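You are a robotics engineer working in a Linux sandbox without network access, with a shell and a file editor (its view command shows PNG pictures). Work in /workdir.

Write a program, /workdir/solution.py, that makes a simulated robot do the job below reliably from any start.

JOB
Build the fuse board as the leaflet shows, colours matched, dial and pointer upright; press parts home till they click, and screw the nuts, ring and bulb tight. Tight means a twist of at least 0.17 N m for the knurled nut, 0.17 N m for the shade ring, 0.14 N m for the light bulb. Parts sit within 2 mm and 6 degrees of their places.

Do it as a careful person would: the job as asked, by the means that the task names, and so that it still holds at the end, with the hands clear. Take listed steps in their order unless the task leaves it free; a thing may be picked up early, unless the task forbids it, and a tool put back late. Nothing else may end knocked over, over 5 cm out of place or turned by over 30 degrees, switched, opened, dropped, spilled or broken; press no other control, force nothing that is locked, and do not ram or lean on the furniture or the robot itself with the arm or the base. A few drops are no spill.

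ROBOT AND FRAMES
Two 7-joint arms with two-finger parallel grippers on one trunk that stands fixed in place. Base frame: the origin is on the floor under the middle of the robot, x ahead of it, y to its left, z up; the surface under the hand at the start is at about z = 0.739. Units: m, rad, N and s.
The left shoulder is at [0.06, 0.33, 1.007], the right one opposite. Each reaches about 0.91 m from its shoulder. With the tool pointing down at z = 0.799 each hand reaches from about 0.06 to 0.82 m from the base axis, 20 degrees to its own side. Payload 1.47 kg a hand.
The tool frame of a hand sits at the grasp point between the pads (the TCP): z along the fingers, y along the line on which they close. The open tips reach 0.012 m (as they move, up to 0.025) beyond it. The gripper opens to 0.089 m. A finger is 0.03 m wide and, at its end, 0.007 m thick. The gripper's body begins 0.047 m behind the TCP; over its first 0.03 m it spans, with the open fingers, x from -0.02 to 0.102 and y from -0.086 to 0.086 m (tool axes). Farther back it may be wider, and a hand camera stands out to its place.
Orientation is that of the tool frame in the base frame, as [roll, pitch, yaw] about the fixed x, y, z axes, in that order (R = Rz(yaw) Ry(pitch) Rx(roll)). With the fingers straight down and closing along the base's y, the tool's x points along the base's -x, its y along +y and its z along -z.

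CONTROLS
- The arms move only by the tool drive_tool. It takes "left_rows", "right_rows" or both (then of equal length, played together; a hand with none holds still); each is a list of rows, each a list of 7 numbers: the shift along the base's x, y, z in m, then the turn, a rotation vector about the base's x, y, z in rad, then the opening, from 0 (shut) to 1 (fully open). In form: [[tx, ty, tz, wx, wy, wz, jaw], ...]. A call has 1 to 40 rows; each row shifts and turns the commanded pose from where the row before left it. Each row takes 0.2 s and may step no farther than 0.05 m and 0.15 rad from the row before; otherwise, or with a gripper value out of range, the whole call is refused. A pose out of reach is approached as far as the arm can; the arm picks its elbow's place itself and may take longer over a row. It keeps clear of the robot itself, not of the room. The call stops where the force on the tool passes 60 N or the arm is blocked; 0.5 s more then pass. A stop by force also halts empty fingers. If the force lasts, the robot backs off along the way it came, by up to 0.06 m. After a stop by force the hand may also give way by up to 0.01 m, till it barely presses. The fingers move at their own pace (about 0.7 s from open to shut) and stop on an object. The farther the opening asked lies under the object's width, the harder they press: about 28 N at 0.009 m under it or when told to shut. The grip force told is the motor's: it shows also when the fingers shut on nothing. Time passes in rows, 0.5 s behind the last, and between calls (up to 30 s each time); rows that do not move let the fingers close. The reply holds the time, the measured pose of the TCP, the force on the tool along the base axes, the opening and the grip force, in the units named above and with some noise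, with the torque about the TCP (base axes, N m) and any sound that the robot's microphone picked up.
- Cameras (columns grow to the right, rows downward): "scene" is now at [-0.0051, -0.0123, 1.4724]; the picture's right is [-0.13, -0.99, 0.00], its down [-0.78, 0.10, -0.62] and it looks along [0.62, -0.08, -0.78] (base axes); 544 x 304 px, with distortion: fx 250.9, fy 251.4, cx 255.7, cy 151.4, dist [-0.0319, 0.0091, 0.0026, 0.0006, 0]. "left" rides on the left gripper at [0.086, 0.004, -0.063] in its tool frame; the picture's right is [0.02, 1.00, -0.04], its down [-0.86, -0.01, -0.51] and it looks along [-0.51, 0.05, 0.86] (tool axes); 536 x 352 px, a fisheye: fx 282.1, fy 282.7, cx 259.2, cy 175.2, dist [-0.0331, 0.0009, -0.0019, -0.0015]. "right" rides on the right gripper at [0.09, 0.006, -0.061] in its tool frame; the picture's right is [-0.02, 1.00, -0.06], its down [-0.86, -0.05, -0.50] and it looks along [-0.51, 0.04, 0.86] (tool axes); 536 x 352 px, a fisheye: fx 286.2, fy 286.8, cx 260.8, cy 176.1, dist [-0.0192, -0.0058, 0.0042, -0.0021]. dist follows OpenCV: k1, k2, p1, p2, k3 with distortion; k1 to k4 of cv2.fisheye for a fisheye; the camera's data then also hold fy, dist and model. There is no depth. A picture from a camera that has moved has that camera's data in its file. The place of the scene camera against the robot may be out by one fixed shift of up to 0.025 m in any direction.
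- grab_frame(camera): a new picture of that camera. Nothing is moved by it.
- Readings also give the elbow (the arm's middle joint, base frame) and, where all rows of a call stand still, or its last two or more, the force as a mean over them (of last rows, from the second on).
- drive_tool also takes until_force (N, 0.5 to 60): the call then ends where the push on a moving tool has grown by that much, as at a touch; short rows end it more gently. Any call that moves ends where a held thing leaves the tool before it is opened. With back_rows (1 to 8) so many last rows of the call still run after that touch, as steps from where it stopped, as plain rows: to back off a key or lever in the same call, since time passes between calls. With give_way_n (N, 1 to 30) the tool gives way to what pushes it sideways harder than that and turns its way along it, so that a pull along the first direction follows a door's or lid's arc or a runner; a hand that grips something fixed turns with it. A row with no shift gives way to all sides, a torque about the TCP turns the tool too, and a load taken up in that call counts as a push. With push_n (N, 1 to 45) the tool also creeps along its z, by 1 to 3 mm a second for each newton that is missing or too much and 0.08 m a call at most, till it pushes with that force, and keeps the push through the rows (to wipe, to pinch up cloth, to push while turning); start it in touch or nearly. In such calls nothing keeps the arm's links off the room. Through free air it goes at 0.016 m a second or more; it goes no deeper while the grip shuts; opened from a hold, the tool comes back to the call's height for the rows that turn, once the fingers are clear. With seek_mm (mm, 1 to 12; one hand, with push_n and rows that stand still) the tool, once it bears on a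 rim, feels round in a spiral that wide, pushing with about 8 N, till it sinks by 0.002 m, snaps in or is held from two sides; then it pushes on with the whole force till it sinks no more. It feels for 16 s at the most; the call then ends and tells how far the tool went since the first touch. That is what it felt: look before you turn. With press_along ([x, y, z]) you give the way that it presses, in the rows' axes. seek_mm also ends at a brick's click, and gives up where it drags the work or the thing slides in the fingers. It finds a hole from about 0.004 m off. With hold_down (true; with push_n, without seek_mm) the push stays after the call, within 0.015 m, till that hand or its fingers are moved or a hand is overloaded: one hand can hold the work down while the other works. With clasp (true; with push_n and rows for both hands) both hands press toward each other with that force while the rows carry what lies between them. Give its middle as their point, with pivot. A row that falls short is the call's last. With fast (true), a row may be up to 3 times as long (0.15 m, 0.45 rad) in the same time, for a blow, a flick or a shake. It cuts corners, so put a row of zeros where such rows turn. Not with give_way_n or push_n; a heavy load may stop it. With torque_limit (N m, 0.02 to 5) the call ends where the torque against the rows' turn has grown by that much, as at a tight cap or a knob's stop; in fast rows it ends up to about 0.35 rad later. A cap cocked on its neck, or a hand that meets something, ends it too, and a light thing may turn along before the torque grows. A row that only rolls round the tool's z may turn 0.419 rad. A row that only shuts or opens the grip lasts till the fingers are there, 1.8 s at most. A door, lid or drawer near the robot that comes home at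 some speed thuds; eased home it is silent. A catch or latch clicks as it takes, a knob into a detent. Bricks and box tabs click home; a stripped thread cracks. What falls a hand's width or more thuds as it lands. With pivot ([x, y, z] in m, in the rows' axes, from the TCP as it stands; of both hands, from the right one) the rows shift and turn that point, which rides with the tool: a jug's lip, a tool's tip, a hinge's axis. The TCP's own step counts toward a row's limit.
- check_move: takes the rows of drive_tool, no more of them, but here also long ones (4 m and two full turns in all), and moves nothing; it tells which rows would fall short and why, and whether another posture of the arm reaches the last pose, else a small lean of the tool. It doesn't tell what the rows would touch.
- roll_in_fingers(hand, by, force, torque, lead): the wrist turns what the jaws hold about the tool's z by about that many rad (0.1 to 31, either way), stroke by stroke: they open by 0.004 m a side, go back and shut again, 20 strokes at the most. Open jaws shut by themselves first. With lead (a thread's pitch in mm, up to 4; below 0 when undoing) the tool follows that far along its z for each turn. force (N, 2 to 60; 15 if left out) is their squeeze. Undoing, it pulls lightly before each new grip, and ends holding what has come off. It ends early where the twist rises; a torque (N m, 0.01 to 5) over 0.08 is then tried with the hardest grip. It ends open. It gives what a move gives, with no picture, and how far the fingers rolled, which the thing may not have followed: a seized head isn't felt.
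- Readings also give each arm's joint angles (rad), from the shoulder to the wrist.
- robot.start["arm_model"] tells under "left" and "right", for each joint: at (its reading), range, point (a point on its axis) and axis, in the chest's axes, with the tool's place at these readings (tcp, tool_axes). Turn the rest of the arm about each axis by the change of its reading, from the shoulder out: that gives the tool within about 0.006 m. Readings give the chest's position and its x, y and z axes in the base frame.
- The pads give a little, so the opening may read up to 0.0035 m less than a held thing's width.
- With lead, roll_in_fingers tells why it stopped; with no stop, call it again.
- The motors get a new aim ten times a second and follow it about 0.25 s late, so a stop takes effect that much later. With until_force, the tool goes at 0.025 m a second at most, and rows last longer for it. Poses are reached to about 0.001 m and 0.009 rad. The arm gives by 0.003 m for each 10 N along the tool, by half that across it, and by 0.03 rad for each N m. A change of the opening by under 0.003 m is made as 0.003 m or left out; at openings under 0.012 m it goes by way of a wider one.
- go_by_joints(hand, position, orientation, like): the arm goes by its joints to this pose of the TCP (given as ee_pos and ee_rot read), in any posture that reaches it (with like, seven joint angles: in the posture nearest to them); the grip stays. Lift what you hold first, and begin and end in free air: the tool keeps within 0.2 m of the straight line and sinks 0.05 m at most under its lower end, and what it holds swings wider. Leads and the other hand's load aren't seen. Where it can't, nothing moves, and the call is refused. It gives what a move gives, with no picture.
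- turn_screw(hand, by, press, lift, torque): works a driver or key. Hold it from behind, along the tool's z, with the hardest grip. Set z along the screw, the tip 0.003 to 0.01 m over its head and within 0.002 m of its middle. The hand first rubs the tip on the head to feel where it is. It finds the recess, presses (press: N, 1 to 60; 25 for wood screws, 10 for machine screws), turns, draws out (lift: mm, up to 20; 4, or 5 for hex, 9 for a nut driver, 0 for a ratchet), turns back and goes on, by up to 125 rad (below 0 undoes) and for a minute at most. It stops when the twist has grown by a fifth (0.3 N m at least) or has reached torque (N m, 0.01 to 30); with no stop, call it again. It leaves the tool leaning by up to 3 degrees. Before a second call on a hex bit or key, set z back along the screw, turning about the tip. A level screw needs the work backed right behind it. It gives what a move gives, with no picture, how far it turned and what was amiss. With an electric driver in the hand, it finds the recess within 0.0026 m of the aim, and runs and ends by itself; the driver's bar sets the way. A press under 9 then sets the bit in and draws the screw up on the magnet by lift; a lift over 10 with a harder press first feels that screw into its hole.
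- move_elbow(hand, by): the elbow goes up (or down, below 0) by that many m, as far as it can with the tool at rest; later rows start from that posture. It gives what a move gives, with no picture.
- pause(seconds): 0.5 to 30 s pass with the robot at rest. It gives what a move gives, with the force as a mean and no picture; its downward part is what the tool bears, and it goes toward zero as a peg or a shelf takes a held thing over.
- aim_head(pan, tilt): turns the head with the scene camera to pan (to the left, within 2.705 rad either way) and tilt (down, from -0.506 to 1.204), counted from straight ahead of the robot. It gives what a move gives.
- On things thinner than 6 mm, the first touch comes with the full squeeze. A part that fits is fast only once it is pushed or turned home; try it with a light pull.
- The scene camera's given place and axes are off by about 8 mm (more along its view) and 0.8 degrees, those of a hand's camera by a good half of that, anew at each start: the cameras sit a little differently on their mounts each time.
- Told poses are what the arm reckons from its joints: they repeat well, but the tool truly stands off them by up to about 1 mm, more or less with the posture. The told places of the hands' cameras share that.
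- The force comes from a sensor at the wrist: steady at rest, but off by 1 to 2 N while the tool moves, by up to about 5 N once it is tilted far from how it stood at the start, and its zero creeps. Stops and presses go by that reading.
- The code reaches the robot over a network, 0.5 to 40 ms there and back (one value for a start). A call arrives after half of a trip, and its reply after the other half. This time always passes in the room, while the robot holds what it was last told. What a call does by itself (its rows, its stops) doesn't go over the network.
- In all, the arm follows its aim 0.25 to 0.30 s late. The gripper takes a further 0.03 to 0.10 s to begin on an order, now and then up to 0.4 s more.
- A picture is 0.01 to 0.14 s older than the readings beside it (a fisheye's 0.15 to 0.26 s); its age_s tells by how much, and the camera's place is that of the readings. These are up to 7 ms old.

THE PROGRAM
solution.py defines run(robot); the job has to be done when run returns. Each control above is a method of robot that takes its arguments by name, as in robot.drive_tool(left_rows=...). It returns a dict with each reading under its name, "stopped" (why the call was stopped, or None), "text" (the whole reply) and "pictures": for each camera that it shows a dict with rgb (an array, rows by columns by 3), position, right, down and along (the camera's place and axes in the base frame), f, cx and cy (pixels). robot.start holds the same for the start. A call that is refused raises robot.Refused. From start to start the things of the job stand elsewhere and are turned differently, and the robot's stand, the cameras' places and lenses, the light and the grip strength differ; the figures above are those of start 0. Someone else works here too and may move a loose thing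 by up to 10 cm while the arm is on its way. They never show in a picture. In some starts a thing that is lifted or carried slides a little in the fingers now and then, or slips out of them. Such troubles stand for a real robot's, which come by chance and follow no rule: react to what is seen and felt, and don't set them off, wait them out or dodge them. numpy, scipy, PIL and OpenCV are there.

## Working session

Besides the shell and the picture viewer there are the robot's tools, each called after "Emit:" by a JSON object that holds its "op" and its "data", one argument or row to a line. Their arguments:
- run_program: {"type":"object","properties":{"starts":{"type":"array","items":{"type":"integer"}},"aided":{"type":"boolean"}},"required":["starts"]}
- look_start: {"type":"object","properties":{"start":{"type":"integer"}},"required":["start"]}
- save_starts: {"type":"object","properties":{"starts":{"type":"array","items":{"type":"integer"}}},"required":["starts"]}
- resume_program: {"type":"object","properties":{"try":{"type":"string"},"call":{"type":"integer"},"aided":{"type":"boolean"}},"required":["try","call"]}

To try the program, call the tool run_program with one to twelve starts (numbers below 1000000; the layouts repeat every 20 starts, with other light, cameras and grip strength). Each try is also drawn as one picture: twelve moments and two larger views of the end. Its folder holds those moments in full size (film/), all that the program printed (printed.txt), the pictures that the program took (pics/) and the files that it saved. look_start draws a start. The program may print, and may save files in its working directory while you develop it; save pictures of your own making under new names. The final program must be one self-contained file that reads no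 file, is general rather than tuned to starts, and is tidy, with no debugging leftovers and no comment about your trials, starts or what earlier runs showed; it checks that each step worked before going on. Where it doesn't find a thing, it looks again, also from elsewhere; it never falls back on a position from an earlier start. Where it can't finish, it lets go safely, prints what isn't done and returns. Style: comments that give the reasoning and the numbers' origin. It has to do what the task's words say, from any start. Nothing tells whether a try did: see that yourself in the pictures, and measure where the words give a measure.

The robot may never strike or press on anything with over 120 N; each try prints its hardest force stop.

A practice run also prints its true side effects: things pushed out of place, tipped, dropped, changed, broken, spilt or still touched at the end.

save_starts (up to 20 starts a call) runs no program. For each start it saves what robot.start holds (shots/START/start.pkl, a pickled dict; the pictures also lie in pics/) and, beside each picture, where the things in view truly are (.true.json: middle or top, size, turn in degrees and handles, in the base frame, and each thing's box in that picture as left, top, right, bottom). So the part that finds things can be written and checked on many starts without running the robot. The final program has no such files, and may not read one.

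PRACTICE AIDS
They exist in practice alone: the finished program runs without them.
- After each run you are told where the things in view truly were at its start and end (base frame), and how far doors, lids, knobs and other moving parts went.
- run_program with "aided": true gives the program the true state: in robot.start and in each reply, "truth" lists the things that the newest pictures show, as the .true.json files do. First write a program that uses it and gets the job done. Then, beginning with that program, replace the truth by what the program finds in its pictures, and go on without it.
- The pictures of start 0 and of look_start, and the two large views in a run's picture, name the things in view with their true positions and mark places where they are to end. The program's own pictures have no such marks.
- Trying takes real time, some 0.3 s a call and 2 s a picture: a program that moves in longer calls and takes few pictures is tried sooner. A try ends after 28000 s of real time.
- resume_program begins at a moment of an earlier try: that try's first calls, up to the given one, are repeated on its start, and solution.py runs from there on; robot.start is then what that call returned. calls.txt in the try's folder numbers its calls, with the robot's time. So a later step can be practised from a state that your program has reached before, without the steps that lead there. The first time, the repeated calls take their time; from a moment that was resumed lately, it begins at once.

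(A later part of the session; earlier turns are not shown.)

```bash
cd /workdir && cat src/l_job.py
```

```text
# ---------------------------------------------------------------------------------------------
# The job.

FIRM = 48               # N; push fits take up to 42
THREAD = 7 * MM         # ring and bulb stand this high before they are turned
MOST_SETBACKS = 16      # in a row


class Job:
    def __init__(self, scene):
        self.scene, self.bench, self.setbacks = scene, scene.bench, 0

    def build(self):
        scene = self.scene
        for step in STEPS:
            for _ in range(30 * len(step.places)):
                if scene.open_seats(step.name) and self.setbacks < MOST_SETBACKS:
                    try:
                        self.advance(step)
                    except Trouble as trouble:
                        print(f'{step.name}: {trouble}; trying again')
                        self.setbacks += 1
                        self.free_hands()
            if scene.open_seats(step.name):
                raise Trouble(f'the {step.name} could not be fitted')
        if not self.near_home(scene.board, 0.04):
            with contextlib.suppress(Trouble):
                self.shift_board(lambda board: self.near_home(board, 0.025))

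    def near_home(self, board, limit):
        home = self.scene.home
        return distance(board, home) < limit and 0.1 * angle_between(board[:3, 0], home[:3, 0]) < limit

    def advance(self, step):
        """Moves one part of this step: to its seat, or to where it is better placed for that."""
        scene = self.scene
        if scene.board_lost:
            scene.find_board_again()
        if self.setbacks % 5 == 4 or not scene.loose(step.name):
            scene.review(step.name)
        if not scene.loose(step.name):
            raise Trouble('it is nowhere to be seen')
        part = scene.loose(step.name)[-1]
        say('=====', step.name)  # DEV
        if not part.seated:
            self.bring_within_reach(part)
        try:
            move, seat = self.approach(part, lambda: self.plan(part))
            if move.arm:
                self.run_errand(part, move, seat)
            else:
                self.make_room(part)
        except Gone as gone:
            self.free_hands()
            scene.look_for(gone.part, gone.place)
            raise

    def run_errand(self, part, move, seat):
        scene = self.scene
        errand = Errand(scene, part, move, max(1, self.setbacks / 4))
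        errand.take()
        clicks = scene.clicks()
        try:
            errand.insert(seat) if move.final else errand.set_down(move.drop)
        except Trouble:
            if errand.holds():
                errand.set_down(move.pick)
            raise
        if move.final:
            self.fasten(part, move.arm, seat, clicks + seat.step.clicks)
        elif all(part.pose[2, :3] @ rest[2, :3] < 0.999 for rest in part.kind.rests):
            scene.look_for(part, part.spot)

    def seat_for(self, part):
        """The open seat whose colour the part bears."""
        return max(self.scene.open_seats(part.kind.name), key=lambda seat: part.tints.get(seat.colour, 0))

    def plan(self, part):
        scene, seat = self.scene, self.seat_for(part)
        scene.furnish(part)
        planner = Planner(scene.arms, self.bench, part.kind, 0.1 * self.setbacks * (self.setbacks > 1))
        return planner.next_move(part, planner.in_seat(seat, scene.board)), seat

    def bring_within_reach(self, part):
        """Draws the board nearer, if no hand can work at the part's seat where it stands."""
        scene, seat = self.scene, self.seat_for(part)

        def stretch(board):
            return min(np.linalg.norm(apply(board, seat.pose[:3, 3]) - at) for at in SHOULDER.values())

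        if seat.step.pitch and not self.can_screw(scene.board, seat.step, 0):
            self.shift_board(lambda board: self.can_screw(board, seat.step, 0.015))
        scene.furnish(part)
        planner = Planner(scene.arms, self.bench, part.kind)
        if not planner.suits(planner.in_seat(seat, scene.board)):
            self.shift_board(lambda board: stretch(board) < stretch(scene.board) - 0.02)

    def approach(self, part, plan):
        """Brings a hand over the part, and plans the move by what its camera sees from there."""
        looked = None
        for tries in range(6):
            if tries < 5:
                move, seat = plan()
            if not (arm := move.arm):
                break
            hover, joints = raised(move.pick, RISE), arm.postures(move.pick[None], RISE)[0]
            say('plan %.2f' % move.cost, arm.side, 'lean %.0f>%.0f' % tuple(angle_between(T[:3, 2], -Z) / DEG * np.sign(T[2, 0] + 1e-6) for T in (move.pick, move.drop)), 'w%.1f o%.1f' % (move.width / MM, move.opening / MM), move.final, move.drop[:3, 3], seat and seat.colour and (seat.colour, np.round(list(part.tints.values()), 1)))  # DEV
            if arm is looked and distance(arm.tool, hover) < 0.03 and np.abs(joints - arm.joints).max() < 0.6:
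                arm.move(hover, gap=move.opening)
                break
            arm.other.park()
            arm.open()
            arm.travel(joints)
            if not self.scene.confirm(part, arm.look()):
                self.scene.doubts.append((part.kind, part.spot))
                raise Gone('it was not where it had been', part, part.spot)
            looked = arm
        return move, seat

    def make_room(self, part):
        """Where no grip suits a part: first a closer look, then what is next to it is moved away."""
        scene = self.scene
        for jitter in (0.1, 1.0):
            if not scene.confirm(part, scene.overlook(part.spot, 0.2, jitter)):
                raise Gone('it was not where it had been', part, part.spot)
        if self.plan(part)[0].arm:
            return
        gap = scene.beyond_board(part.spot)
        near = [(np.linalg.norm(other.spot - part.spot) - other.kind.shape.radius, other)
                for other in scene.parts if other is not part and other.kind.pinches]
        near = [thing for span, thing in sorted(near + [(gap, None)], key=lambda n: n[0]) if 0 < span < 0.13]
        if near and (other := near[self.setbacks % len(near)]):
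            self.set_aside(other)
        elif near:
            self.shift_board(lambda board: scene.beyond_board(apply(scene.board @ inverse(board), part.spot)) > gap + 0.025)
        raise Trouble('no grip suited it')

    def set_aside(self, part):
        def plan():
            self.scene.furnish()
            planner = Planner(self.scene.arms, self.bench, part.kind)
            aside = planner.on_bench(part.kind.resting(part.pose))
            self.scene.furnish(part)
            return planner.take(part, aside), None

        if (move := self.approach(part, plan)[0]).arm:
            self.run_errand(part, move, None)

    def shift_board(self, suits):
        """Slides the board to the nearest free place that suits, held by its studs or by the block on them."""
        scene, bench, mm = self.scene, self.bench, self.scene.scale * MM
        bench.furnish(scene.things()[1:], scene.things()[:1])
        area = np.mgrid[-170:171:10, -115:116:10, 0:1].reshape(3, -1).T * mm
        changes = sorted(itertools.product(np.mgrid[-8:9, -8:9, 0:1].reshape(3, -1).T * 0.01, np.arange(-2, 3) * 7 * DEG),
                         key=lambda change: np.linalg.norm(change[0]) + 0.06 * abs(change[1]))
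        free = [nudged(scene.board, shift, yaw * Z) for shift, yaw in changes
                if all(bench.headroom(apply(nudged(scene.board, k * shift, k * yaw * Z), area), 0).min() > -MM
                       for k in (1, 0.5))]
        goal = next(filter(suits, free), None)
        scene.furnish()
        handle = Part(scene.kinds[STUDS if scene.open_seats(BLOCK) else BLOCK], {},
                      scene.board @ pose(np.array([*NEUTRAL_AT, PANEL_TOP]) * mm))
        stage = Stage(handle.pose[None], handle.ground)
        move = Planner(scene.arms, bench, handle.kind).moves(stage, stage)[0]
        if goal is None or not (arm := move.arm):
            raise Trouble('the board is awkwardly placed and cannot be moved')
        say('SHIFT BOARD', (goal - scene.board)[:2, 3], turn_of(goal @ inverse(scene.board))[2] / DEG)  # DEV
        grasp = inverse(scene.board) @ move.pick
        arm.other.park()
        arm.open()
        arm.travel(arm.postures(move.pick[None], RISE)[0])
        self.watch_board(arm)
        arm.move(raised(scene.board @ grasp, RISE), gap=move.opening)
        if arm.feel_to(scene.board @ grasp) < 3 * MM:
            arm.drive(gap=0)
            arm.move(goal @ grasp, step=0.004, rows=8, until_force=20)
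            bench.vacate(scene.things()[:1])
            moved = arm.tool @ inverse(grasp)
            scene.board = nudged(scene.board, (moved - scene.board)[:3, 3] * (1, 1, 0),
                                 turn_of(moved @ inverse(scene.board)) * Z)
            arm.drive(gap=move.opening)
        arm.rise_to(move.pick[2, 3] + RISE)
        arm.open()
        self.watch_board(arm)

    def watch_board(self, arm, pivot=None):
        view = arm.look()
        if not self.scene.follow_board(view, pivot=pivot):
            self.scene.find_board_again()
        self.scene.furnish()
        return view

    def free_hands(self):
        """Lifts and opens the hands; what one still holds is first lowered till it rests."""
        for arm in self.scene.arms:
            if arm.jaw == 0 and arm.gap > 5 * MM:
                arm.feel_to(raised(arm.tool, self.bench.top - arm.tool[2, 3]))
                arm.drive(gap=arm.gap + SLACK / 2)
            arm.rise_to(min(arm.tool[2, 3] + RISE, self.bench.top + 0.16))
            arm.open()

    def hover_over(self, tools, costs, rise, gap, arm):
        """Brings a hand, this one if it can, over the cheapest of these poses. Tells which hand and pose."""
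        costs = np.where(self.bench.hand_room(raised(tools, 0.03), gap) > 0, costs, np.inf)
        for arm in (arm, arm.other):
            joints = arm.postures(tools, rise)
            totals = np.nan_to_num(costs + 0.3 * np.abs(joints - arm.joints).max(1), nan=np.inf, posinf=np.inf)
            if totals[best := totals.argmin()] < np.inf:
                arm.other.park()
                if np.abs(joints[best] - arm.joints).max() > 0.4:
                    arm.travel(joints[best])
                arm.reach(raised(tools[best], rise), gap=gap)
                return arm, tools[best]
        raise Trouble('its seat is out of reach')

    def fasten(self, part, arm, seat, clicks):
        """Drives a part home that sits in its seat. It is fast once the microphone has counted to clicks."""
        scene, step, name = self.scene, seat.step, part.kind.name
        for attempt in range(3):
            tight = not step.pitch
            if name in (NUT, RING) and attempt == 0 and scene.clicks() >= clicks:
                tight = self.screw(arm, self.screwing_poses(part.kind, part.pose)[0], step)
            view = self.stand_back(arm, part)
            if part.kind.symmetry == ONE_WAY and scene.clicks() < clicks:
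                self.check_heading(part, view)
            if not tight and scene.clicks() >= clicks:
                tools, gap = self.screwing_poses(part.kind, part.pose), part.kind.pinches[0].width + SLACK
                arm, tool = self.hover_over(tools, np.zeros(24), 0.05, gap, arm)
                tight = self.screw(arm, tool, step)
                self.stand_back(arm, part)
            arm, proud = self.press(arm, part, seat, clicks)
            part.rest_at(raised(part.pose, (scene.board @ seat.pose - part.pose)[2, 3] + max(0, proud)), part.ground)
            # A click is surer than a height, which the arm knows to about 1.5 mm.
            if tight and scene.clicks() >= clicks and abs(proud) < (5 if step.clicks else 2.8) * MM:
                break
            if not -3 * MM < proud < seat.entry:
                raise Trouble('it has left its seat')
        else:
            raise Trouble('it did not go home')
        scene.tick_off(part, seat)
        self.setbacks = 0
        say('fastened', step.name, seat.colour)  # DEV

    def stand_back(self, arm, part):
        """Lifts the hand off a seated part, and sees where the board and the part are by now."""
        scene, place = self.scene, inverse(self.scene.board) @ part.pose
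        arm.rise_to(min(arm.tool[2, 3] + RISE, apply(part.pose, part.kind.shape.outer)[:, 2].max() + 0.06))
        arm.open()
        view = self.watch_board(arm, part.pose[:3, 3])
        part.pose = scene.board @ place
        scene.furnish()
        say('seated', check(view, part.kind, part.pose))  # DEV
        return view

    def check_heading(self, part, view):
        T = fit(part.kind.shape, part.pose, [view], UPRIGHT, others=self.scene.things(part))
        say('heading %.1f' % (turn_of(T @ inverse(self.scene.board))[2] / DEG))  # DEV
        if angle_between(T[:3, 1], self.scene.board[:3, 1]) > (4 + self.setbacks / 2) * DEG:
            part.pose = T
            raise Trouble('it sits askew')

    def press(self, arm, part, seat, clicks):
        """Feels for the part's top and presses till the clicks are complete. Tells how far it then stands proud."""
        scene, home = self.scene, self.scene.board @ seat.pose
        # Open fingers splay under a push; they only serve to feel for the ring round the holder's neck.
        gap, spins, rolls, tools, costs = 1.9 * seat.rim * (part.kind.name == RING), SPINS, [0], [], []
        leans = np.arange(-4, 5) * 8 * DEG
        if part.kind.name == BASE:
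            spins, rolls = SPINS[::12], leans       # the fingers' ends have to bridge its slot
        for spin, lean, roll in itertools.product(spins, leans, rolls):
            # Leaning fingers touch with the lowest edge of their ends.
            edge = (-0.014 * np.sign(lean), 0.0065 * np.sign(roll), fingertip(gap))
            tools.append(home @ spin @ pose((-seat.rim * np.sign(lean), 0, seat.top))
                         @ tool_down(0, lean) @ turn(roll * X) @ inverse(pose(edge)))
            costs.append(4 * abs(lean) + 3 * abs(roll))
        rise = seat.entry + 0.04
        arm, tool = self.hover_over(np.array(tools), np.array(costs), rise, gap, arm)
        proud = arm.feel_to(raised(tool, -4 * MM), (part.pose - home)[2, 3] + 0.008) - 4 * MM
        touch = proud  # DEV
        if scene.clicks() < clicks and -3 * MM < proud < seat.entry:
            arm.press(FIRM, lambda: scene.clicks() >= clicks or arm.tool[2, 3] < tool[2, 3] - 5 * MM)
            proud = arm.feel_to(raised(tool, -4 * MM), 0.02) - 4 * MM
        say('PRESS', part.kind.name, 'lean %.0f touch %.1f end %.1f' % (angle_between(tool[:3, 2], -Z) / DEG, touch / MM, proud / MM), scene.clicks() - clicks)  # DEV
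        arm.rise_to(tool[2, 3] + rise)
        return arm, proud

    def screwing_poses(self, kind, T):
        """Upright tool poses whose fingertips stay clear of what is below, till the part is home."""
        tips = {NUT: 11, RING: 3, BULB: 42}[kind.name] * self.scene.scale * MM
        return T @ pose((tips + fingertip(kind.pinches[0].width)) * Z) @ SPINS @ turn(np.pi * X)

    def can_screw(self, board, step, spare):
        """Whether, with the board there, a hand can stand upright over this step's seats and turn freely."""
        scene, kind = self.scene, self.scene.kinds[step.name]
        self.bench.furnish([], scene.things())
        for seat in scene.open_seats(step.name):
            tools = self.screwing_poses(kind, board @ seat.pose)
            farther = [pose(spare * unit(tools[0, :3, 3] - SHOULDER[arm.side])) @ tools for arm in scene.arms]
            rise = 0.06 if step.name == BULB else RISE + 0.01
            if (self.bench.hand_room(tools, FULL_GAP, 1).min() < spare
                    or all(np.isnan(arm.postures(far, rise)).all() for arm, far in zip(scene.arms, farther))):
                return False
        return True

    def screw(self, arm, tool, step):
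        """From over the part, goes down to this pose's height and turns it. Tells whether it is tight."""
        start = arm.tool[2, 3]
        if arm.feel_to(raised(arm.tool, tool[2, 3] - start)) > 3 * MM:
            return False
        for _ in range(5):
            start = arm.tool[2, 3]
            arm.call('roll_in_fingers', hand=arm.side, by=31, torque=1.3 * step.twist, lead=step.pitch)
            stopped, arm.jaw = arm.stopped, arm.gap / FULL_GAP
            say('SCREW', step.name, 'went %.1f' % ((start - arm.tool[2, 3]) / MM), stopped)  # DEV
            arm.drive(gap=self.scene.kinds[step.name].pinches[0].width + SLACK)
            if arm.twist(1.2 * step.twist) >= 1.2 * step.twist:
                return True
            if arm.tool[2, 3] > start - MM:
                break
        return False


def run(robot):
    scene, job = Scene(robot), None
    try:
        scene.explore(robot.start)
        job = Job(scene)
        job.build()
    except Trouble as trouble:
        print(f'Stopped: {trouble}.')
    for arm in scene.arms:
        with contextlib.suppress(Trouble):
            arm.park()
    undone = [seat.step.name for seat in scene.seats] if job else [step.name for step in STEPS]
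    print('Not done: ' + ', '.join(undone) if undone else 'The fuse board is built.')
    SCENE.append(scene)  # DEV
```

```bash
cd /workdir && cat src/f_arm.py
```

```text
# ---------------------------------------------------------------------------------------------
# Moving one arm.

TOUCH = 4       # N; the force reads up to 2 N off while the tool moves


def raised(T, height):
    return pose(height * Z) @ T


def tool_down(yaw, lean=0.0):
    """The tool pointing down with its camera towards yaw, its fingers leaning to that side."""
    return turn(yaw * Z) @ turn(np.pi * X) @ turn(lean * Y)


class Arm:
    def __init__(self, robot, side, bench):
        self.robot, self.side, self.bench, self.other = robot, side, bench, None
        # The left elbow has to lean away from the wall.
        self.swivels = (0.3, 0.7, 1.1) if side == 'left' else (0.0,)
        self.jaw, self.clicks, self.camera_error = 1.0, 0, np.eye(4)
        self.read(robot.start)
        self.parked = self.joints
        self.camera = inverse(self.tool) @ self.view(robot.start).told

    def read(self, reply):
        def value(name):
            return np.array(reply[f'{self.side}_{name}'])

        self.tool = pose(value('ee_pos'), Rotation.from_euler('xyz', value('ee_rot')).as_matrix())
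        self.joints, self.gap = value('joint angles'), value('finger_gap')
        self.force, self.torque, self.stopped = value('ft_force'), value('torque'), reply.get('stopped')

    def ask(self, control, **arguments):
        try:
            reply = getattr(self.robot, control)(**arguments)
        except self.robot.Refused as refusal:
            say('REFUSED', self.side, arguments, self.joints)  # DEV
            raise Trouble(f'{control} was refused ({refusal})') from None
        # A part snaps as it goes home, and pops if it comes out again.
        heard = ' '.join(line for line in reply['text'].splitlines() if line.startswith('heard'))
        self.clicks += heard.count('snap') - heard.count('pop')
        return reply

    def call(self, control, **arguments):
        reply = self.ask(control, **arguments)
        self.read(reply)
        log_call(self, reply, control, arguments)  # DEV

    def view(self, reply):
        return View(reply['pictures'][self.side], self.side, self.tool, self.gap, self.camera_error)

    def look(self):
        # A picture is up to 0.26 s old, so the arm has to stand first.
        self.drive()
        reply = self.ask('grab_frame', camera=self.side)
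        log_picture(self, reply)  # DEV
        return self.view(reply)

    def drive(self, shift=(0, 0, 0), spin=(0, 0, 0), gap=None, step=0.03, rows=1, **options):
        """A straight move in equal rows."""
        if gap is not None:
            self.jaw = float(np.clip(gap / FULL_GAP, 0, 1))
        rows = int(max(rows, np.ceil(np.linalg.norm(shift) / step), np.ceil(np.linalg.norm(spin) / 0.1)))
        rows = min(rows, 40)
        row = [*map(float, np.r_[shift, spin] / rows), self.jaw]
        self.call('drive_tool', **{self.side + '_rows': [row] * rows}, **options)

    def open(self):
        if self.jaw < 1:
            self.drive(gap=FULL_GAP)

    def move(self, goal, **options):
        self.drive(goal[:3, 3] - self.tool[:3, 3], turn_of(goal @ inverse(self.tool)), **options)

    def reach(self, goal, **options):
        """Moves to a pose, and takes out the millimetre by which a move falls short."""
        for _ in range(3):
            self.move(goal, **options)
            if self.stopped or distance(self.tool, goal) < 0.3 * MM:
                break
        if self.stopped or distance(self.tool, goal) > 3 * MM:
            raise Trouble('the hand was held up')

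    def feel_to(self, goal, slowly=0.008):
        """Goes down to a pose, the last stretch slowly; a touch ends it. Tells the way left."""
        for short, step in ((slowly, 0.005), (0, 0.002)):
            if self.tool[2, 3] > goal[2, 3] + short + 0.3 * MM:
                self.move(raised(goal, short), step=step, until_force=TOUCH)
                if self.stopped:
                    break
        return self.tool[2, 3] - goal[2, 3]

    def rise_to(self, height):
        for _ in range(2):
            if self.tool[2, 3] < height - 3 * MM:
                self.drive((height - self.tool[2, 3]) * Z, step=0.02)

    def press(self, force, enough, seek=False):
        """From a touch, bears down with a growing force till enough() holds; then eases off.

        The arm gives by 0.5 mm for each newton, and outwards by half of that. So each step aims
        towards the shoulder, and yields to the side force, which would else shove the board away.
        With seek, the tool then slides round in a widening spiral, to find a hole close by.
        """
        zero, aim = self.force, self.tool[:3, 3].copy()
        slant = 0.45 * unit((SHOULDER[self.side] - aim) * (1, 1, 0)) - Z

        def shifts():
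            for _ in range(20):
                load = self.force - zero
                # The robot gives up a plain move that lags its aim by 4 cm.
                if load[2] > force - 1 or self.tool[2, 3] - aim[2] > 0.026:
                    break
                yield (min(6, 0.6 * (force - load[2]) + 0.5) * slant + 0.5 * load * (1, 1, 0)) * MM
            if seek:
                spiral = np.tile(circle(6), (3, 1)) * np.linspace(1.3, 4, 18)[:, None] * MM
                yield from np.diff(spiral, axis=0, prepend=0, append=0)

        for shift in shifts():
            aim += shift
            self.drive(shift, step=0.003)
            if self.stopped or enough():
                break
        way = unit(aim - self.tool[:3, 3])
        if not (self.stopped or enough()) and (self.force - zero)[2] < force - 4 and force > 20:
            self.drive(rows=10, push_n=min(45, -force * way[2]), press_along=way.tolist())
            say('PUSHED ON', self.force - zero, enough())  # DEV
        for _ in range(8):
            load = self.force - zero
            if load[2] < 2 and np.linalg.norm(load) < 4:
                break
            self.drive((-0.55 * max(0, load[2]) * slant + 0.4 * load * (1, 1, 0)) * MM, step=0.01)

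    def twist(self, torque):
        """Grips what is between the fingers and turns it on by degrees. Tells the twist that it bore."""
        opening = self.gap
        self.drive(rows=4)
        zero, twists = self.torque[2], [0.0]
        self.drive(gap=0)
        # A single reading is 0.02 N m off at times, so it takes two in a row.
        while len(twists) < 16 and min(twists[-2:]) < torque:
            self.drive(spin=-0.012 * Z * (twists[-1] < torque + 0.05))
            twists.append(self.torque[2] - zero)
        self.drive(gap=opening)
        say('twists', np.round(twists[1:], 2))  # DEV
        return min(twists[-2:])

    def postures(self, tools, rise=0.0):
        """Joint angles for each pose raised by rise, from where the arm can go straight down to it.

        They are NaN where there are none that keep the links clear. The other arm counts as parked.
        """
        joints = np.full((len(tools), 7), np.nan)
        for bend, swivel in itertools.product((1, -1), self.swivels):
            wanted, below = np.flatnonzero(np.isnan(joints[:, 0])), None
            for height in sorted({0, rise}):
                found = joint_angles(self.side, raised(tools[wanted], height), swivel, bend)
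                # With a nearly straight wrist, a short move of the tool would whirl the forearm.
                good = np.abs(found[:, 5]) > 0.2
                if below is not None:
                    good &= np.abs(found - below).max(1) < 0.7
                good[good] = self.bench.arm_room(self, found[good], self.other.parked) > 0
                wanted, below = wanted[good], found[good]
            joints[wanted] = below
        return joints

    def rooms(self, joints, load):
        """What the links, the gripper and the load have to spare on their way, for each posture."""
        tools, bench = link_frames(self.side, joints)[2], self.bench
        points = carried(tools, np.vstack([finger_points(self.gap)[:20], *load]))
        return (bench.arm_room(self, joints, self.other.joints), bench.hand_room(tools, self.gap, 1) - 0.012,
                bench.headroom(points, 1).min(1) - 0.012,
                points[..., 2].min(1) - bench.top - 0.06)       # a part may have been moved unseen

    def way_is_clear(self, start, end, load):
        joints = np.linspace(start, end, 3 + int(np.abs(end - start).max() / 0.06))
        tools = link_frames(self.side, joints)[2]
        # An end that is already tight may be left, or reached, without coming any closer.
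        free = all(room.min() > min(0, room[0], room[-1]) - 2 * MM for room in self.rooms(joints, load))
        path = tools[:, :3, 3]
        line = np.linspace(path[0], path[-1], 20)
        astray = np.linalg.norm(path[:, None] - line, axis=2).min(1).max()
        return free and astray < 0.18 and path[:, 2].min() > line[:, 2].min() - 0.04

    def routes(self, joints, load):
        """Clear ways to a posture, as lists of way points: the fewest and the lowest first."""
        start, goal = self.joints, link_frames(self.side, joints)[2][0]
        if self.way_is_clear(start, joints, load):
            yield []
        halfway = link_frames(self.side, (start + joints) / 2)[2][0]
        ready = pose(SHOULDER[self.side] * (1, 0.5, 1) + (0.36, 0, 0.03))
        tools = [nudged(T, lift * Z + back * unit(SHOULDER[self.side] - T[:3, 3]))
                 for lift, back in ((0.03, 0), (0.06, 0), (0.1, 0.02), (0.17, 0.08))
                 for T in (halfway, self.tool, goal)]
        ways = self.postures(np.array(tools + [ready @ tool_down(yaw) for yaw in (0, -1.6, 1.6)]))
        ways = np.vstack([(start + joints) / 2, ways[~np.isnan(ways[:, 0])]])
        # Close to the wall the elbow needs a detour too; postures picked by chance provide it.
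        for count in (0, 150, 600):
            tries = np.vstack([ways, np.linspace(start, joints, count) + CHANCE.normal(0, 0.4, (count, 7))])
            tries = tries[within_limits(tries * JOINT_SIGN[self.side]) & (np.min(self.rooms(tries, load), 0) > 0)]
            detours = np.linalg.norm(tries - start, axis=1) + np.linalg.norm(tries - joints, axis=1)
            tries = tries[np.argsort(link_frames(self.side, tries)[2][:, 2, 3] + 0.05 * detours)]
            firsts = [q for q in tries if self.way_is_clear(start, q, load)]
            yield from ([q] for q in firsts if self.way_is_clear(q, joints, load))
            lasts = [q for q in tries if self.way_is_clear(q, joints, load)]
            pairs = sorted(itertools.product(firsts, lasts), key=lambda pair: np.linalg.norm(pair[0] - pair[1]))
            yield from (pair for pair in pairs[:300] if self.way_is_clear(*pair, load))

    def travel(self, joints, load=()):
        """Goes to a posture by the joints. load: points of a held part, in the tool's frame."""
        start = self.joints
        for stops in itertools.islice(self.routes(joints, load), 3):
            with contextlib.suppress(Trouble):
                for q in [*stops, joints]:
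                    T = link_frames(self.side, q)[2][0]
                    self.call('go_by_joints', hand=self.side, position=T[:3, 3].tolist(), like=q.tolist(),
                              orientation=Rotation.from_matrix(T[:3, :3]).as_euler('xyz').tolist())
                    if self.stopped or (len(load) and self.gap < 5 * MM):
                        break
                else:
                    return
            if self.joints is not start:
                raise Trouble('the way was cut short')
        raise Trouble('there is no clear way')

    def go_to_best(self, tools, costs):
        """Goes to the cheapest of these poses that it can, counting the joints' way as a cost."""
        joints = self.postures(tools)
        costs = costs + 0.04 * np.abs(joints - self.joints).max(1)
        costs[np.isnan(costs) | (self.bench.hand_room(tools, FULL_GAP, 1) < 0.02)] = np.inf
        for i in np.argsort(costs)[:min(6, np.isfinite(costs).sum())]:
            with contextlib.suppress(Trouble):
                return self.travel(joints[i])
        raise Trouble('no pose within reach')

    def park(self):
        """Draws the hand back before its own shoulder, out of the other's way."""
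        side = np.sign(SHOULDER[self.side][1])
        places = [(0.3, side * y, 1.08) for y in (0.48, 0.42, 0.36, 0.3, 0.24)]
        if np.linalg.norm(self.tool[:3, 3] - places, axis=1).min() > 0.01:
            self.go_to_best(np.array([pose(at) @ tool_down(0) for at in places]), np.arange(5.0))
        self.parked = self.joints

    def look_at(self, point, span, jitter=0.0):
        """A picture of a point, from as steeply above and as near to span away as the arm can."""
        tools, costs = [], []
        outward = np.arctan2(*(point - SHOULDER[self.side])[1::-1])
        for slant, yaw in [(0, 0), *itertools.product((0.2, 0.4, 0.6, 0.8), (-0.5, 0, 0.5))]:
            sight = pose(point) @ tool_down(outward + yaw, slant)
            for roll, farther in itertools.product(np.arange(-3, 5) * np.pi / 4, (0, 0.04, 0.08, 0.13)):
                # The picture's up is the tool's x.
                tools.append(sight @ pose(-(span + farther) * Z) @ turn((roll + np.pi / 2) * Z))
                costs.append(slant ** 2 + 3 * farther + 0.02 * abs(roll))
        costs = np.array(costs) + jitter * CHANCE.random(len(costs))
        self.go_to_best(np.array(tools) @ inverse(self.camera), costs)
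        return self.look()
```

```bash
cd /workdir && cat src/k_errand.py src/j_scene.py
```

```text
# ---------------------------------------------------------------------------------------------
# One move of one part.

class Gone(Trouble):
    """The part has been moved or has fallen; it is to be looked for near this place."""

    def __init__(self, why, part, place):
        super().__init__(why)
        self.part, self.place = part, place


class Errand:
    """patience widens what passes for a sound hold, once that has been refused a few times."""

    def __init__(self, scene, part, move, patience=1.0):
        self.scene, self.part, self.move, self.patience = scene, part, move, patience
        self.arm, self.shape, self.held = move.arm, part.kind.shape, move.held

    def holds(self):
        return self.arm.jaw == 0 and self.arm.gap > 5 * MM

    def check_hold(self):
        if self.arm.stopped:
            self.arm.drive(rows=3)      # emptied fingers take a moment to shut
        if not self.holds():
            raise Gone('it slipped out of the fingers', self.part, self.last_held_at)
        self.last_held_at = self.arm.tool[:3, 3]

    def in_hand(self, view, before):
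        """The held part's seeming pose in the tool's frame, and how far off before that is (pixels).

        One camera can't tell where along its line of sight the part is, so this only serves to
        notice a slide, not to make up for it.
        """
        x, y, z = view.tool[:3, :3].T
        freedom = np.array([np.r_[x, 0, 0, 0], np.r_[y, 0, 0, 0], np.r_[z, 0, 0, 0], np.r_[0, 0, 0, y]])
        before = view.tool @ before
        fits = [fit(self.shape, before, [view], freedom, (3, 3, 2, 2))]
        fits += [fit(self.shape, nudged(before, slide * (x + z)), [view], freedom, (9, 6, 4, 3, 2))
                 for slide in (0, 3 * MM, -3 * MM, 6 * MM)]
        merits = [view.agreement(self.shape, T) + 0.15 * (T is fits[0]) for T in fits]
        best = fits[np.argmax(merits)]
        shift = view.project(apply(best, self.shape.outer)) - view.project(apply(before, self.shape.outer))
        say('in hand', np.round(merits, 2), 'px %.1f' % np.linalg.norm(shift, axis=1).mean(), check(view, self.part.kind, view.tool @ self.held))  # DEV
        return inverse(view.tool) @ best, np.linalg.norm(shift, axis=1).mean() if max(merits) > 0.35 else 12

    def grip(self):
        arm, move = self.arm, self.move
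        if arm.feel_to(move.pick, 0.02) > 3 * MM:
            raise Trouble('the fingers met something')
        if arm.stopped:
            arm.drive(1.5 * MM * Z)
        self.held = pose(apply(inverse(arm.tool), move.pick[:3, 3]) * (1, 0, 1)) @ move.held
        self.last_held_at = arm.tool[:3, 3]
        arm.drive(gap=0)
        if not self.holds():
            raise Gone('the fingers shut on nothing', self.part, self.part.spot)
        if abs(arm.gap - move.width) > 3.5 * MM * self.patience:
            arm.drive(gap=move.opening)
            raise Trouble('the grip is askew')

    def take(self):
        arm, move, part = self.arm, self.move, self.part
        self.grip()
        if move.final:
            self.seen, off = self.in_hand(arm.look(), self.held)
            if off > 8 * self.patience:
                arm.drive(gap=move.opening)
                raise Trouble('it is not held as planned')
        if part.seated:
            free = arm.force[2]
            arm.drive(0.008 * Z, step=0.002, until_force=2 * TOUCH)
            if arm.stopped or arm.force[2] < free - 2:
                arm.move(move.pick, step=0.002)
                arm.drive(gap=move.opening)
                raise Trouble('it is stuck, and the board would come up with it')
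        self.scene.bench.vacate([(self.shape, part.pose)])
        arm.drive(RISE * Z, step=0.02)
        self.check_hold()

    def carry(self, drop):
        joints = self.arm.postures(drop[None], RISE)[0]
        try:
            if np.isnan(joints[0]):
                raise Trouble('its place is out of reach')
            self.arm.travel(joints, apply(self.held, self.shape.outer[::3]))
        finally:
            self.check_hold()

    def set_down(self, drop):
        """Lowers the part onto the bench, or back to where it was taken, till it rests."""
        arm, part, back = self.arm, self.part, drop is self.move.pick
        self.carry(drop)
        left = arm.feel_to(raised(drop, -4 * MM), 0.012)
        say('set down at %.1f' % (left / MM - 4))  # DEV
        self.check_hold()
        if left > 0.016 and not back:
            arm.rise_to(drop[2, 3] + RISE)
            raise Trouble('something is in the way')
        arm.drive(gap=arm.gap + SLACK)
        arm.rise_to(drop[2, 3] + RISE)
        if not back:
            part.rest_at(drop @ self.move.held)
            part.rest_at(raised(part.pose, self.scene.bench.top - part.ground))

    def work_in(self, drop, rim):
        """Lowers the part into its seat; rim is the way that is left if it stays on top. Tells the way left."""
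        arm = self.arm
        left = arm.feel_to(drop, rim + 0.004)
        for _ in range(2):
            start = arm.tool[2, 3]
            if left < rim - 4 * MM or not self.holds():
                break
            # On a chamfer a push is enough; on the flat it has to feel its way.
            arm.press(6, lambda: arm.tool[2, 3] < start - 1.5 * MM, seek=left > rim - self.margin)
            before, left = left, arm.feel_to(drop, rim)
            say('worked from %.1f to %.1f' % (before / MM, left / MM))  # DEV
            if left > before - MM:
                break
        return left

    def insert(self, seat):
        """Sets the part into its seat and lets go of it."""
        arm, scene, part = self.arm, self.scene, self.part
        self.carry(self.move.drop)
        view, place = arm.look(), inverse(scene.board) @ self.move.drop @ self.move.held
        self.check_hold()
        if self.in_hand(view, self.seen)[1] > 3 * self.patience:
            raise Trouble('it has slid in the fingers')
        if not scene.follow_board(view, [(self.shape, arm.tool @ self.held)]):
            scene.board_lost = True
            raise Trouble('the board has been moved')
        home, self.margin = scene.board @ place @ inverse(self.held), 2.2 * MM
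        if part.kind.name == NUT:
            home, self.margin = self.gauge(home, scene.board @ place), 1.2 * MM
        arm.reach(raised(home, seat.entry + 0.012))
        left = seat.let_go + self.work_in(raised(home, seat.let_go), seat.entry - seat.let_go)
        say('insert left %.1f of %.1f' % (left / MM, seat.entry / MM))  # DEV
        self.check_hold()
        if left > seat.entry - self.margin:
            arm.rise_to(home[2, 3] + RISE)
            raise Trouble('it did not go in')
        arm.drive(gap=self.move.width + SLACK / 2)
        part.rest_at(raised(scene.board @ place, min(left, THREAD) if seat.let_go else left),
                     (scene.board @ place)[2, 3] + seat.floor)

    def gauge(self, home, place):
        """A nut goes only 2 mm onto its stud, so its height is first felt on the link's bridge."""
        arm, scene = self.arm, self.scene
        bridge = apply(scene.board, np.array([*NEUTRAL_AT, PANEL_TOP + 29.8]) * scene.scale * MM)
        touch = nudged(home, bridge - place[:3, 3])
        arm.move(raised(touch, 0.03))
        error = arm.feel_to(raised(touch, -4 * MM)) - 4 * MM
        say('gauge %.1f' % (error / MM))  # DEV
        self.check_hold()
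        arm.drive(0.012 * Z)
        if abs(error) > 3 * MM * self.patience:
            arm.rise_to(home[2, 3] + RISE)
            raise Trouble('it has slid in the fingers')
        return raised(home, error)


# ---------------------------------------------------------------------------------------------
# What lies where.

def footprint(shape, T):
    return cv2.convexHull((apply(T, shape.outer)[:, :2] / MM).astype('f4'))


def overlap(a, b):
    return cv2.intersectConvexConvex(a, b)[0] / min(cv2.contourArea(a), cv2.contourArea(b))


class Seat:
    def __init__(self, step, place, scale):
        self.step, self.colour = step, None
        self.entry, self.floor, self.top, self.rim, self.let_go = (
            length * scale * MM for length in (step.entry, step.floor, step.top, step.rim, step.let_go))
        self.pose = pose(np.array([*place, PANEL_TOP + step.home]) * scale * MM)


class Scene:
    """The board with what is built on it, its open seats, and the loose parts."""

    def __init__(self, robot):
        self.bench = Bench()
        self.finder = Finder(self.bench)
        self.arms = left, right = [Arm(robot, side, self.bench) for side in SHOULDER]
        left.other, right.other = right, left
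        self.parts, self.seats, self.done, self.doubts = [], [], [], []
        self.built, self.board_lost = None, False

    def clicks(self):
        return sum(arm.clicks for arm in self.arms)

    def things(self, but=None):
        board = [(self.built, self.board)] if self.built else []
        return board + [(part.kind.shape, part.pose) for part in self.parts if part is not but]

    def furnish(self, taken=None):
        self.bench.furnish(self.things(taken), [(taken.kind.shape, taken.pose)] if taken else [])

    def chart(self, views):
        self.bench.clear[:] = TALLEST
        for view in views:
            self.bench.carve(view)
        if not self.seats:
            self.bench.find_wall()
        self.furnish()

    def survey(self, jitter=0.0):
        """Pictures of the whole bench, each arm taking its own half."""
        views = []
        for arm, ys in zip(self.arms, ((0.5, 0.29, 0.08), (-0.47, -0.27, -0.07))):
            arm.other.park()
            for x, y in [(0.4, y) for y in ys] + [(0.72, y) for y in ys[::-1]]:
                point = np.r_[(x, y) + jitter * CHANCE.uniform(-0.2, 0.2, 2), self.bench.top]
                if point @ self.bench.wall[0] < self.bench.wall[1] - 0.03:
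                    with contextlib.suppress(Trouble):
                        views.append(arm.look_at(point, 0.32, jitter))
                        self.bench.carve(views[-1])
                        self.bench.find_wall()
                        self.furnish()
        arm.park()
        return views

    def explore(self, start):
        bench, views = self.bench, [arm.view(start) for arm in self.arms]
        bench.learn_wood(views)
        self.chart(views)
        for jitter in (0, 0.3, 0.5):
            views += self.survey(jitter)
            errors = {side: rough_camera_error([v for v in views if v.side == side]) for side in SHOULDER}
            for view in views:
                view.correct(errors[view.side])
            with contextlib.suppress(Trouble):
                self.board, self.scale = calibrate(*self.finder.find_board(views), views, errors)
                shape = draw_board().scaled(self.scale)
                say('board', self.board[:3, 3], self.scale, [round(v.agreement(shape, self.board), 2) for v in views])  # DEV
                if max(view.agreement(shape, self.board) for view in views) > 0.5:
                    break
        else:
            raise Trouble('the board was not found')
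        self.built, self.home, bench.top = shape, self.board, self.board[2, 3]
        for arm in self.arms:
            arm.camera_error = errors[arm.side]
        bench.learn_wood(views)
        self.chart(views)
        self.finder.learn_panel(self.built, self.board, views)
        self.kinds = make_kinds(self.scale)
        self.seats = [Seat(step, place, self.scale) for step in STEPS for place in step.places]
        colours = self.finder.patch_colours(self.board, self.scale, views)
        for name in (LAMP, BASE, CARRIER):
            for seat, colour in zip(self.open_seats(name), colours):
                seat.colour = colour
        say('colours', colours)  # DEV
        self.take_stock(views)

    def review(self, name):
        """Forgets where the loose things were and surveys the bench anew, above all for this kind."""
        views = self.survey(0.3)
        self.find_board_again(views)
        self.parts = [part for part in self.parts if part.seated]
        self.chart(views)
        self.take_stock(views, name)

    def open_seats(self, name):
        return [seat for seat in self.seats if seat.step.name == name]

    def loose(self, name):
        return [part for part in self.parts if part.kind.name == name]

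    def beyond_board(self, points):
        """How far outside the board's outline the points lie."""
        local = np.abs(apply(inverse(self.board), points)[..., :2])
        return (local - np.multiply(BOARD_SIZE, self.scale * MM / 2)).max(-1)

    def take_stock(self, views, name=None, near=None):
        """Searches the pictures for the parts that are missing.

        With a name, only for that kind: it may have fallen, so also tipped over and on the board.
        """
        bench = self.bench
        missing = {kind: len(self.open_seats(kind.name)) + (kind.name == STAND) - len(self.loose(kind.name))
                   for kind in self.kinds.values()}
        wanted = [(kind, rest) for kind in missing if missing[kind] > 0
                  for rest in (range(len(kind.rests)) if kind.name == name else [kind.lies])]
        spots = bench.grid(16)[cv2.blur((bench.maps[0] == 0).astype('f4'), (41, 41))[::16, ::16] > 0.05]
        spots = spots[self.beyond_board(spots) > -0.02]
        if name:
            panel = bench.grid(16, PANEL_TOP * self.scale * MM)
            spots = np.vstack([spots, panel[self.beyond_board(panel) < 0.02]])
        spots = spots[np.min([np.linalg.norm((spots - at)[:, :2], axis=1) for at in SHOULDER.values()], 0) < 0.93]
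        if near is not None:
            spots = spots[np.linalg.norm((spots - near)[:, :2], axis=1) < 0.25]
        fitted = [footprint(self.kinds[seat.step.name].shape, self.board @ seat.pose) for seat in self.done]
        found = [(merit, Part(kind, tints, T))
                 for merit, kind, tints, T in self.finder.search(wanted, spots, views, self.things())
                 if all(overlap(footprint(kind.shape, T), outline) < 0.5 for outline in fitted)]
        for seat in self.open_seats(name):
            found += self.look_in(seat, views)
        found = [(merit * self.trust(part), part) for merit, part in found]
        for merit, part in sorted(found, key=lambda f: -f[0]):
            on_panel = part.ground > bench.top + 0.01
            if on_panel == (self.beyond_board(part.spot) < 0) and missing[part.kind] > 0 and merit > 0.3:
                outline = footprint(part.kind.shape, part.pose)
                if all(overlap(outline, footprint(*thing)) < 0.15 for thing in self.things()[int(on_panel):]):
                    missing[part.kind] -= 1
                    self.parts.append(part)
                    say('found', part.kind.name, part.spot, '%.2f tilt %.0f' % (merit, angle_between(part.pose[:3, 2], Z) / DEG))  # DEV
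        self.furnish()

    def trust(self, part):
        """A sighting counts less among the other job's things at the far right, and where it has misled before."""
        doubts = sum(kind is part.kind and np.linalg.norm(spot - part.spot) < 0.02 for kind, spot in self.doubts)
        return 0.8 ** (doubts + 2 * (part.spot[1] < -0.68))

    def look_in(self, seat, views):
        """Sightings (merit, part) of a part that has dropped into this seat."""
        kind, home, found = self.kinds[seat.step.name], self.board @ seat.pose, []
        views = self.finder.best_views(home[:3, 3] + 0.04 * Z, views, (), 2)
        for share in (0.1, 0.4, 0.7) if views else ():
            T = raised(home, share * seat.entry)
            part = Part(kind, self.finder.tints(self.finder.tones_of(kind.shape, T, views, TINT)), T)
            part.rest_at(fit(kind.shape, T, views, FREE[2:3], others=self.things()), home[2, 3] + seat.floor)
            found.append((self.finder.merit(kind.shape, part.pose, views, self.things()) - 0.1, part))
        return found

    def overlook(self, point, span, jitter=0.0):
        """A picture of a point by the nearer arm, or else by the other."""
        for arm in sorted(self.arms, key=lambda arm: np.linalg.norm(SHOULDER[arm.side] - point)):
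            with contextlib.suppress(Trouble):
                arm.other.park()
                view = arm.look_at(point, span, jitter)
                self.bench.carve(view)
                return view
        raise Trouble('no view of that place')

    def look_for(self, part, near):
        """Looks for a part that is gone: from two sides where it was last, then over the whole bench."""
        self.forget(part)
        name, near = part.kind.name, np.r_[near[:2], self.bench.top]
        known, views = len(self.loose(name)), []
        with contextlib.suppress(Trouble):
            views += [self.overlook(near, 0.26, 0.05)]
            views += [self.overlook(near, 0.26, 1.0)]
        self.take_stock(views, name, near)
        if len(self.loose(name)) == known:
            self.review(name)

    def confirm(self, part, view):
        """Takes a part's pose from a close look; tells whether it is there at all."""
        kind, others = part.kind, self.things(part)
        self.bench.carve(view)
        best = expected = self.finder.examine(kind, part.pose, [view], others)
        terms, rivals = self.finder.terms, []  # DEV
        if not part.seated:
            rivals = self.finder.search([(kind, rest) for rest in range(len(kind.rests))], [part.spot], [view], others)
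            # It takes more to show that the part lies on another face than that it has shifted.
            best = max([expected, *rivals],
                       key=lambda s: s[0] + 0.04 * (s is expected) + 0.05 * (s[3][2, :3] @ part.pose[2, :3] > 0.9))
        merit, _, tints, T = best
        say('confirm', kind.name, '%.2f' % expected[0], terms.round(2), 'rivals', [('%.2f' % r[0], int(angle_between(r[3][:3, 2], Z) / DEG)) for r in rivals[:3]], 'moved', ((T - part.pose)[:2, 3] / MM).round(1), check(view, kind, T))  # DEV
        if merit > 0.33:
            part.tints, part.pose = tints, T
        return merit > 0.33

    def tick_off(self, part, seat):
        self.built.join(part.kind.shape, seat.pose)
        self.seats.remove(seat)
        self.done.append(seat)
        self.forget(part)

    def forget(self, part):
        self.parts.remove(part)
        self.furnish()

    def follow_board(self, view, in_hand=(), pivot=None):
        """Takes the board's pose from a close look; tells whether it is about where it was.

        A part that feels for its seat may shove it by some millimetres; a tight thread turns it about the pivot.
        """
        others, best, agreement = [*in_hand, *self.things()[1:]], self.board, 0
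        turns = [] if pivot is None else [pose(pivot) @ turn(-a * DEG * Z) @ pose(-pivot) for a in range(2, 16, 2)]
        for guess in [np.eye(4), *turns, *map(pose, 0.007 * circle(6))]:
            T = fit(self.built, guess @ self.board, [view], FLAT, (9, 6, 4, 3, 2, 2), others)
            if (a := view.agreement(self.built, T, others)) > agreement:
                best, agreement = T, a
            if agreement > 0.68:
                break
        say('board moved', ((best - self.board)[:2, 3] / MM).round(1), (turn_of(best @ inverse(self.board))[2] / DEG).round(2), 'agree %.2f' % agreement)  # DEV
        if agreement > 0.48:
            self.bench.vacate(self.things()[:1])
            self.board = best
        return agreement > 0.48

    def find_board_again(self, views=None):
        views = views or [self.overlook(self.board[:3, 3], 0.38, jitter) for jitter in (0.0, 0.5)]
        rough = self.finder.find_board(views)[0]
        rough = max((rough, rough @ turn(np.pi * Z)), key=lambda T: T[:3, 0] @ self.board[:3, 0])
        self.bench.vacate(self.things()[:1])
        fits = [fit(self.built, T, views, FLAT, (12, 12, 9, 9, 6, 6, 4, 3, 2)) for T in (self.board, rough)]
        self.board = max(fits, key=lambda T: sum(view.agreement(self.built, T) for view in views))
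        self.board_lost = False
        say('board found again', self.board[:2, 3])  # DEV
        self.furnish()
```

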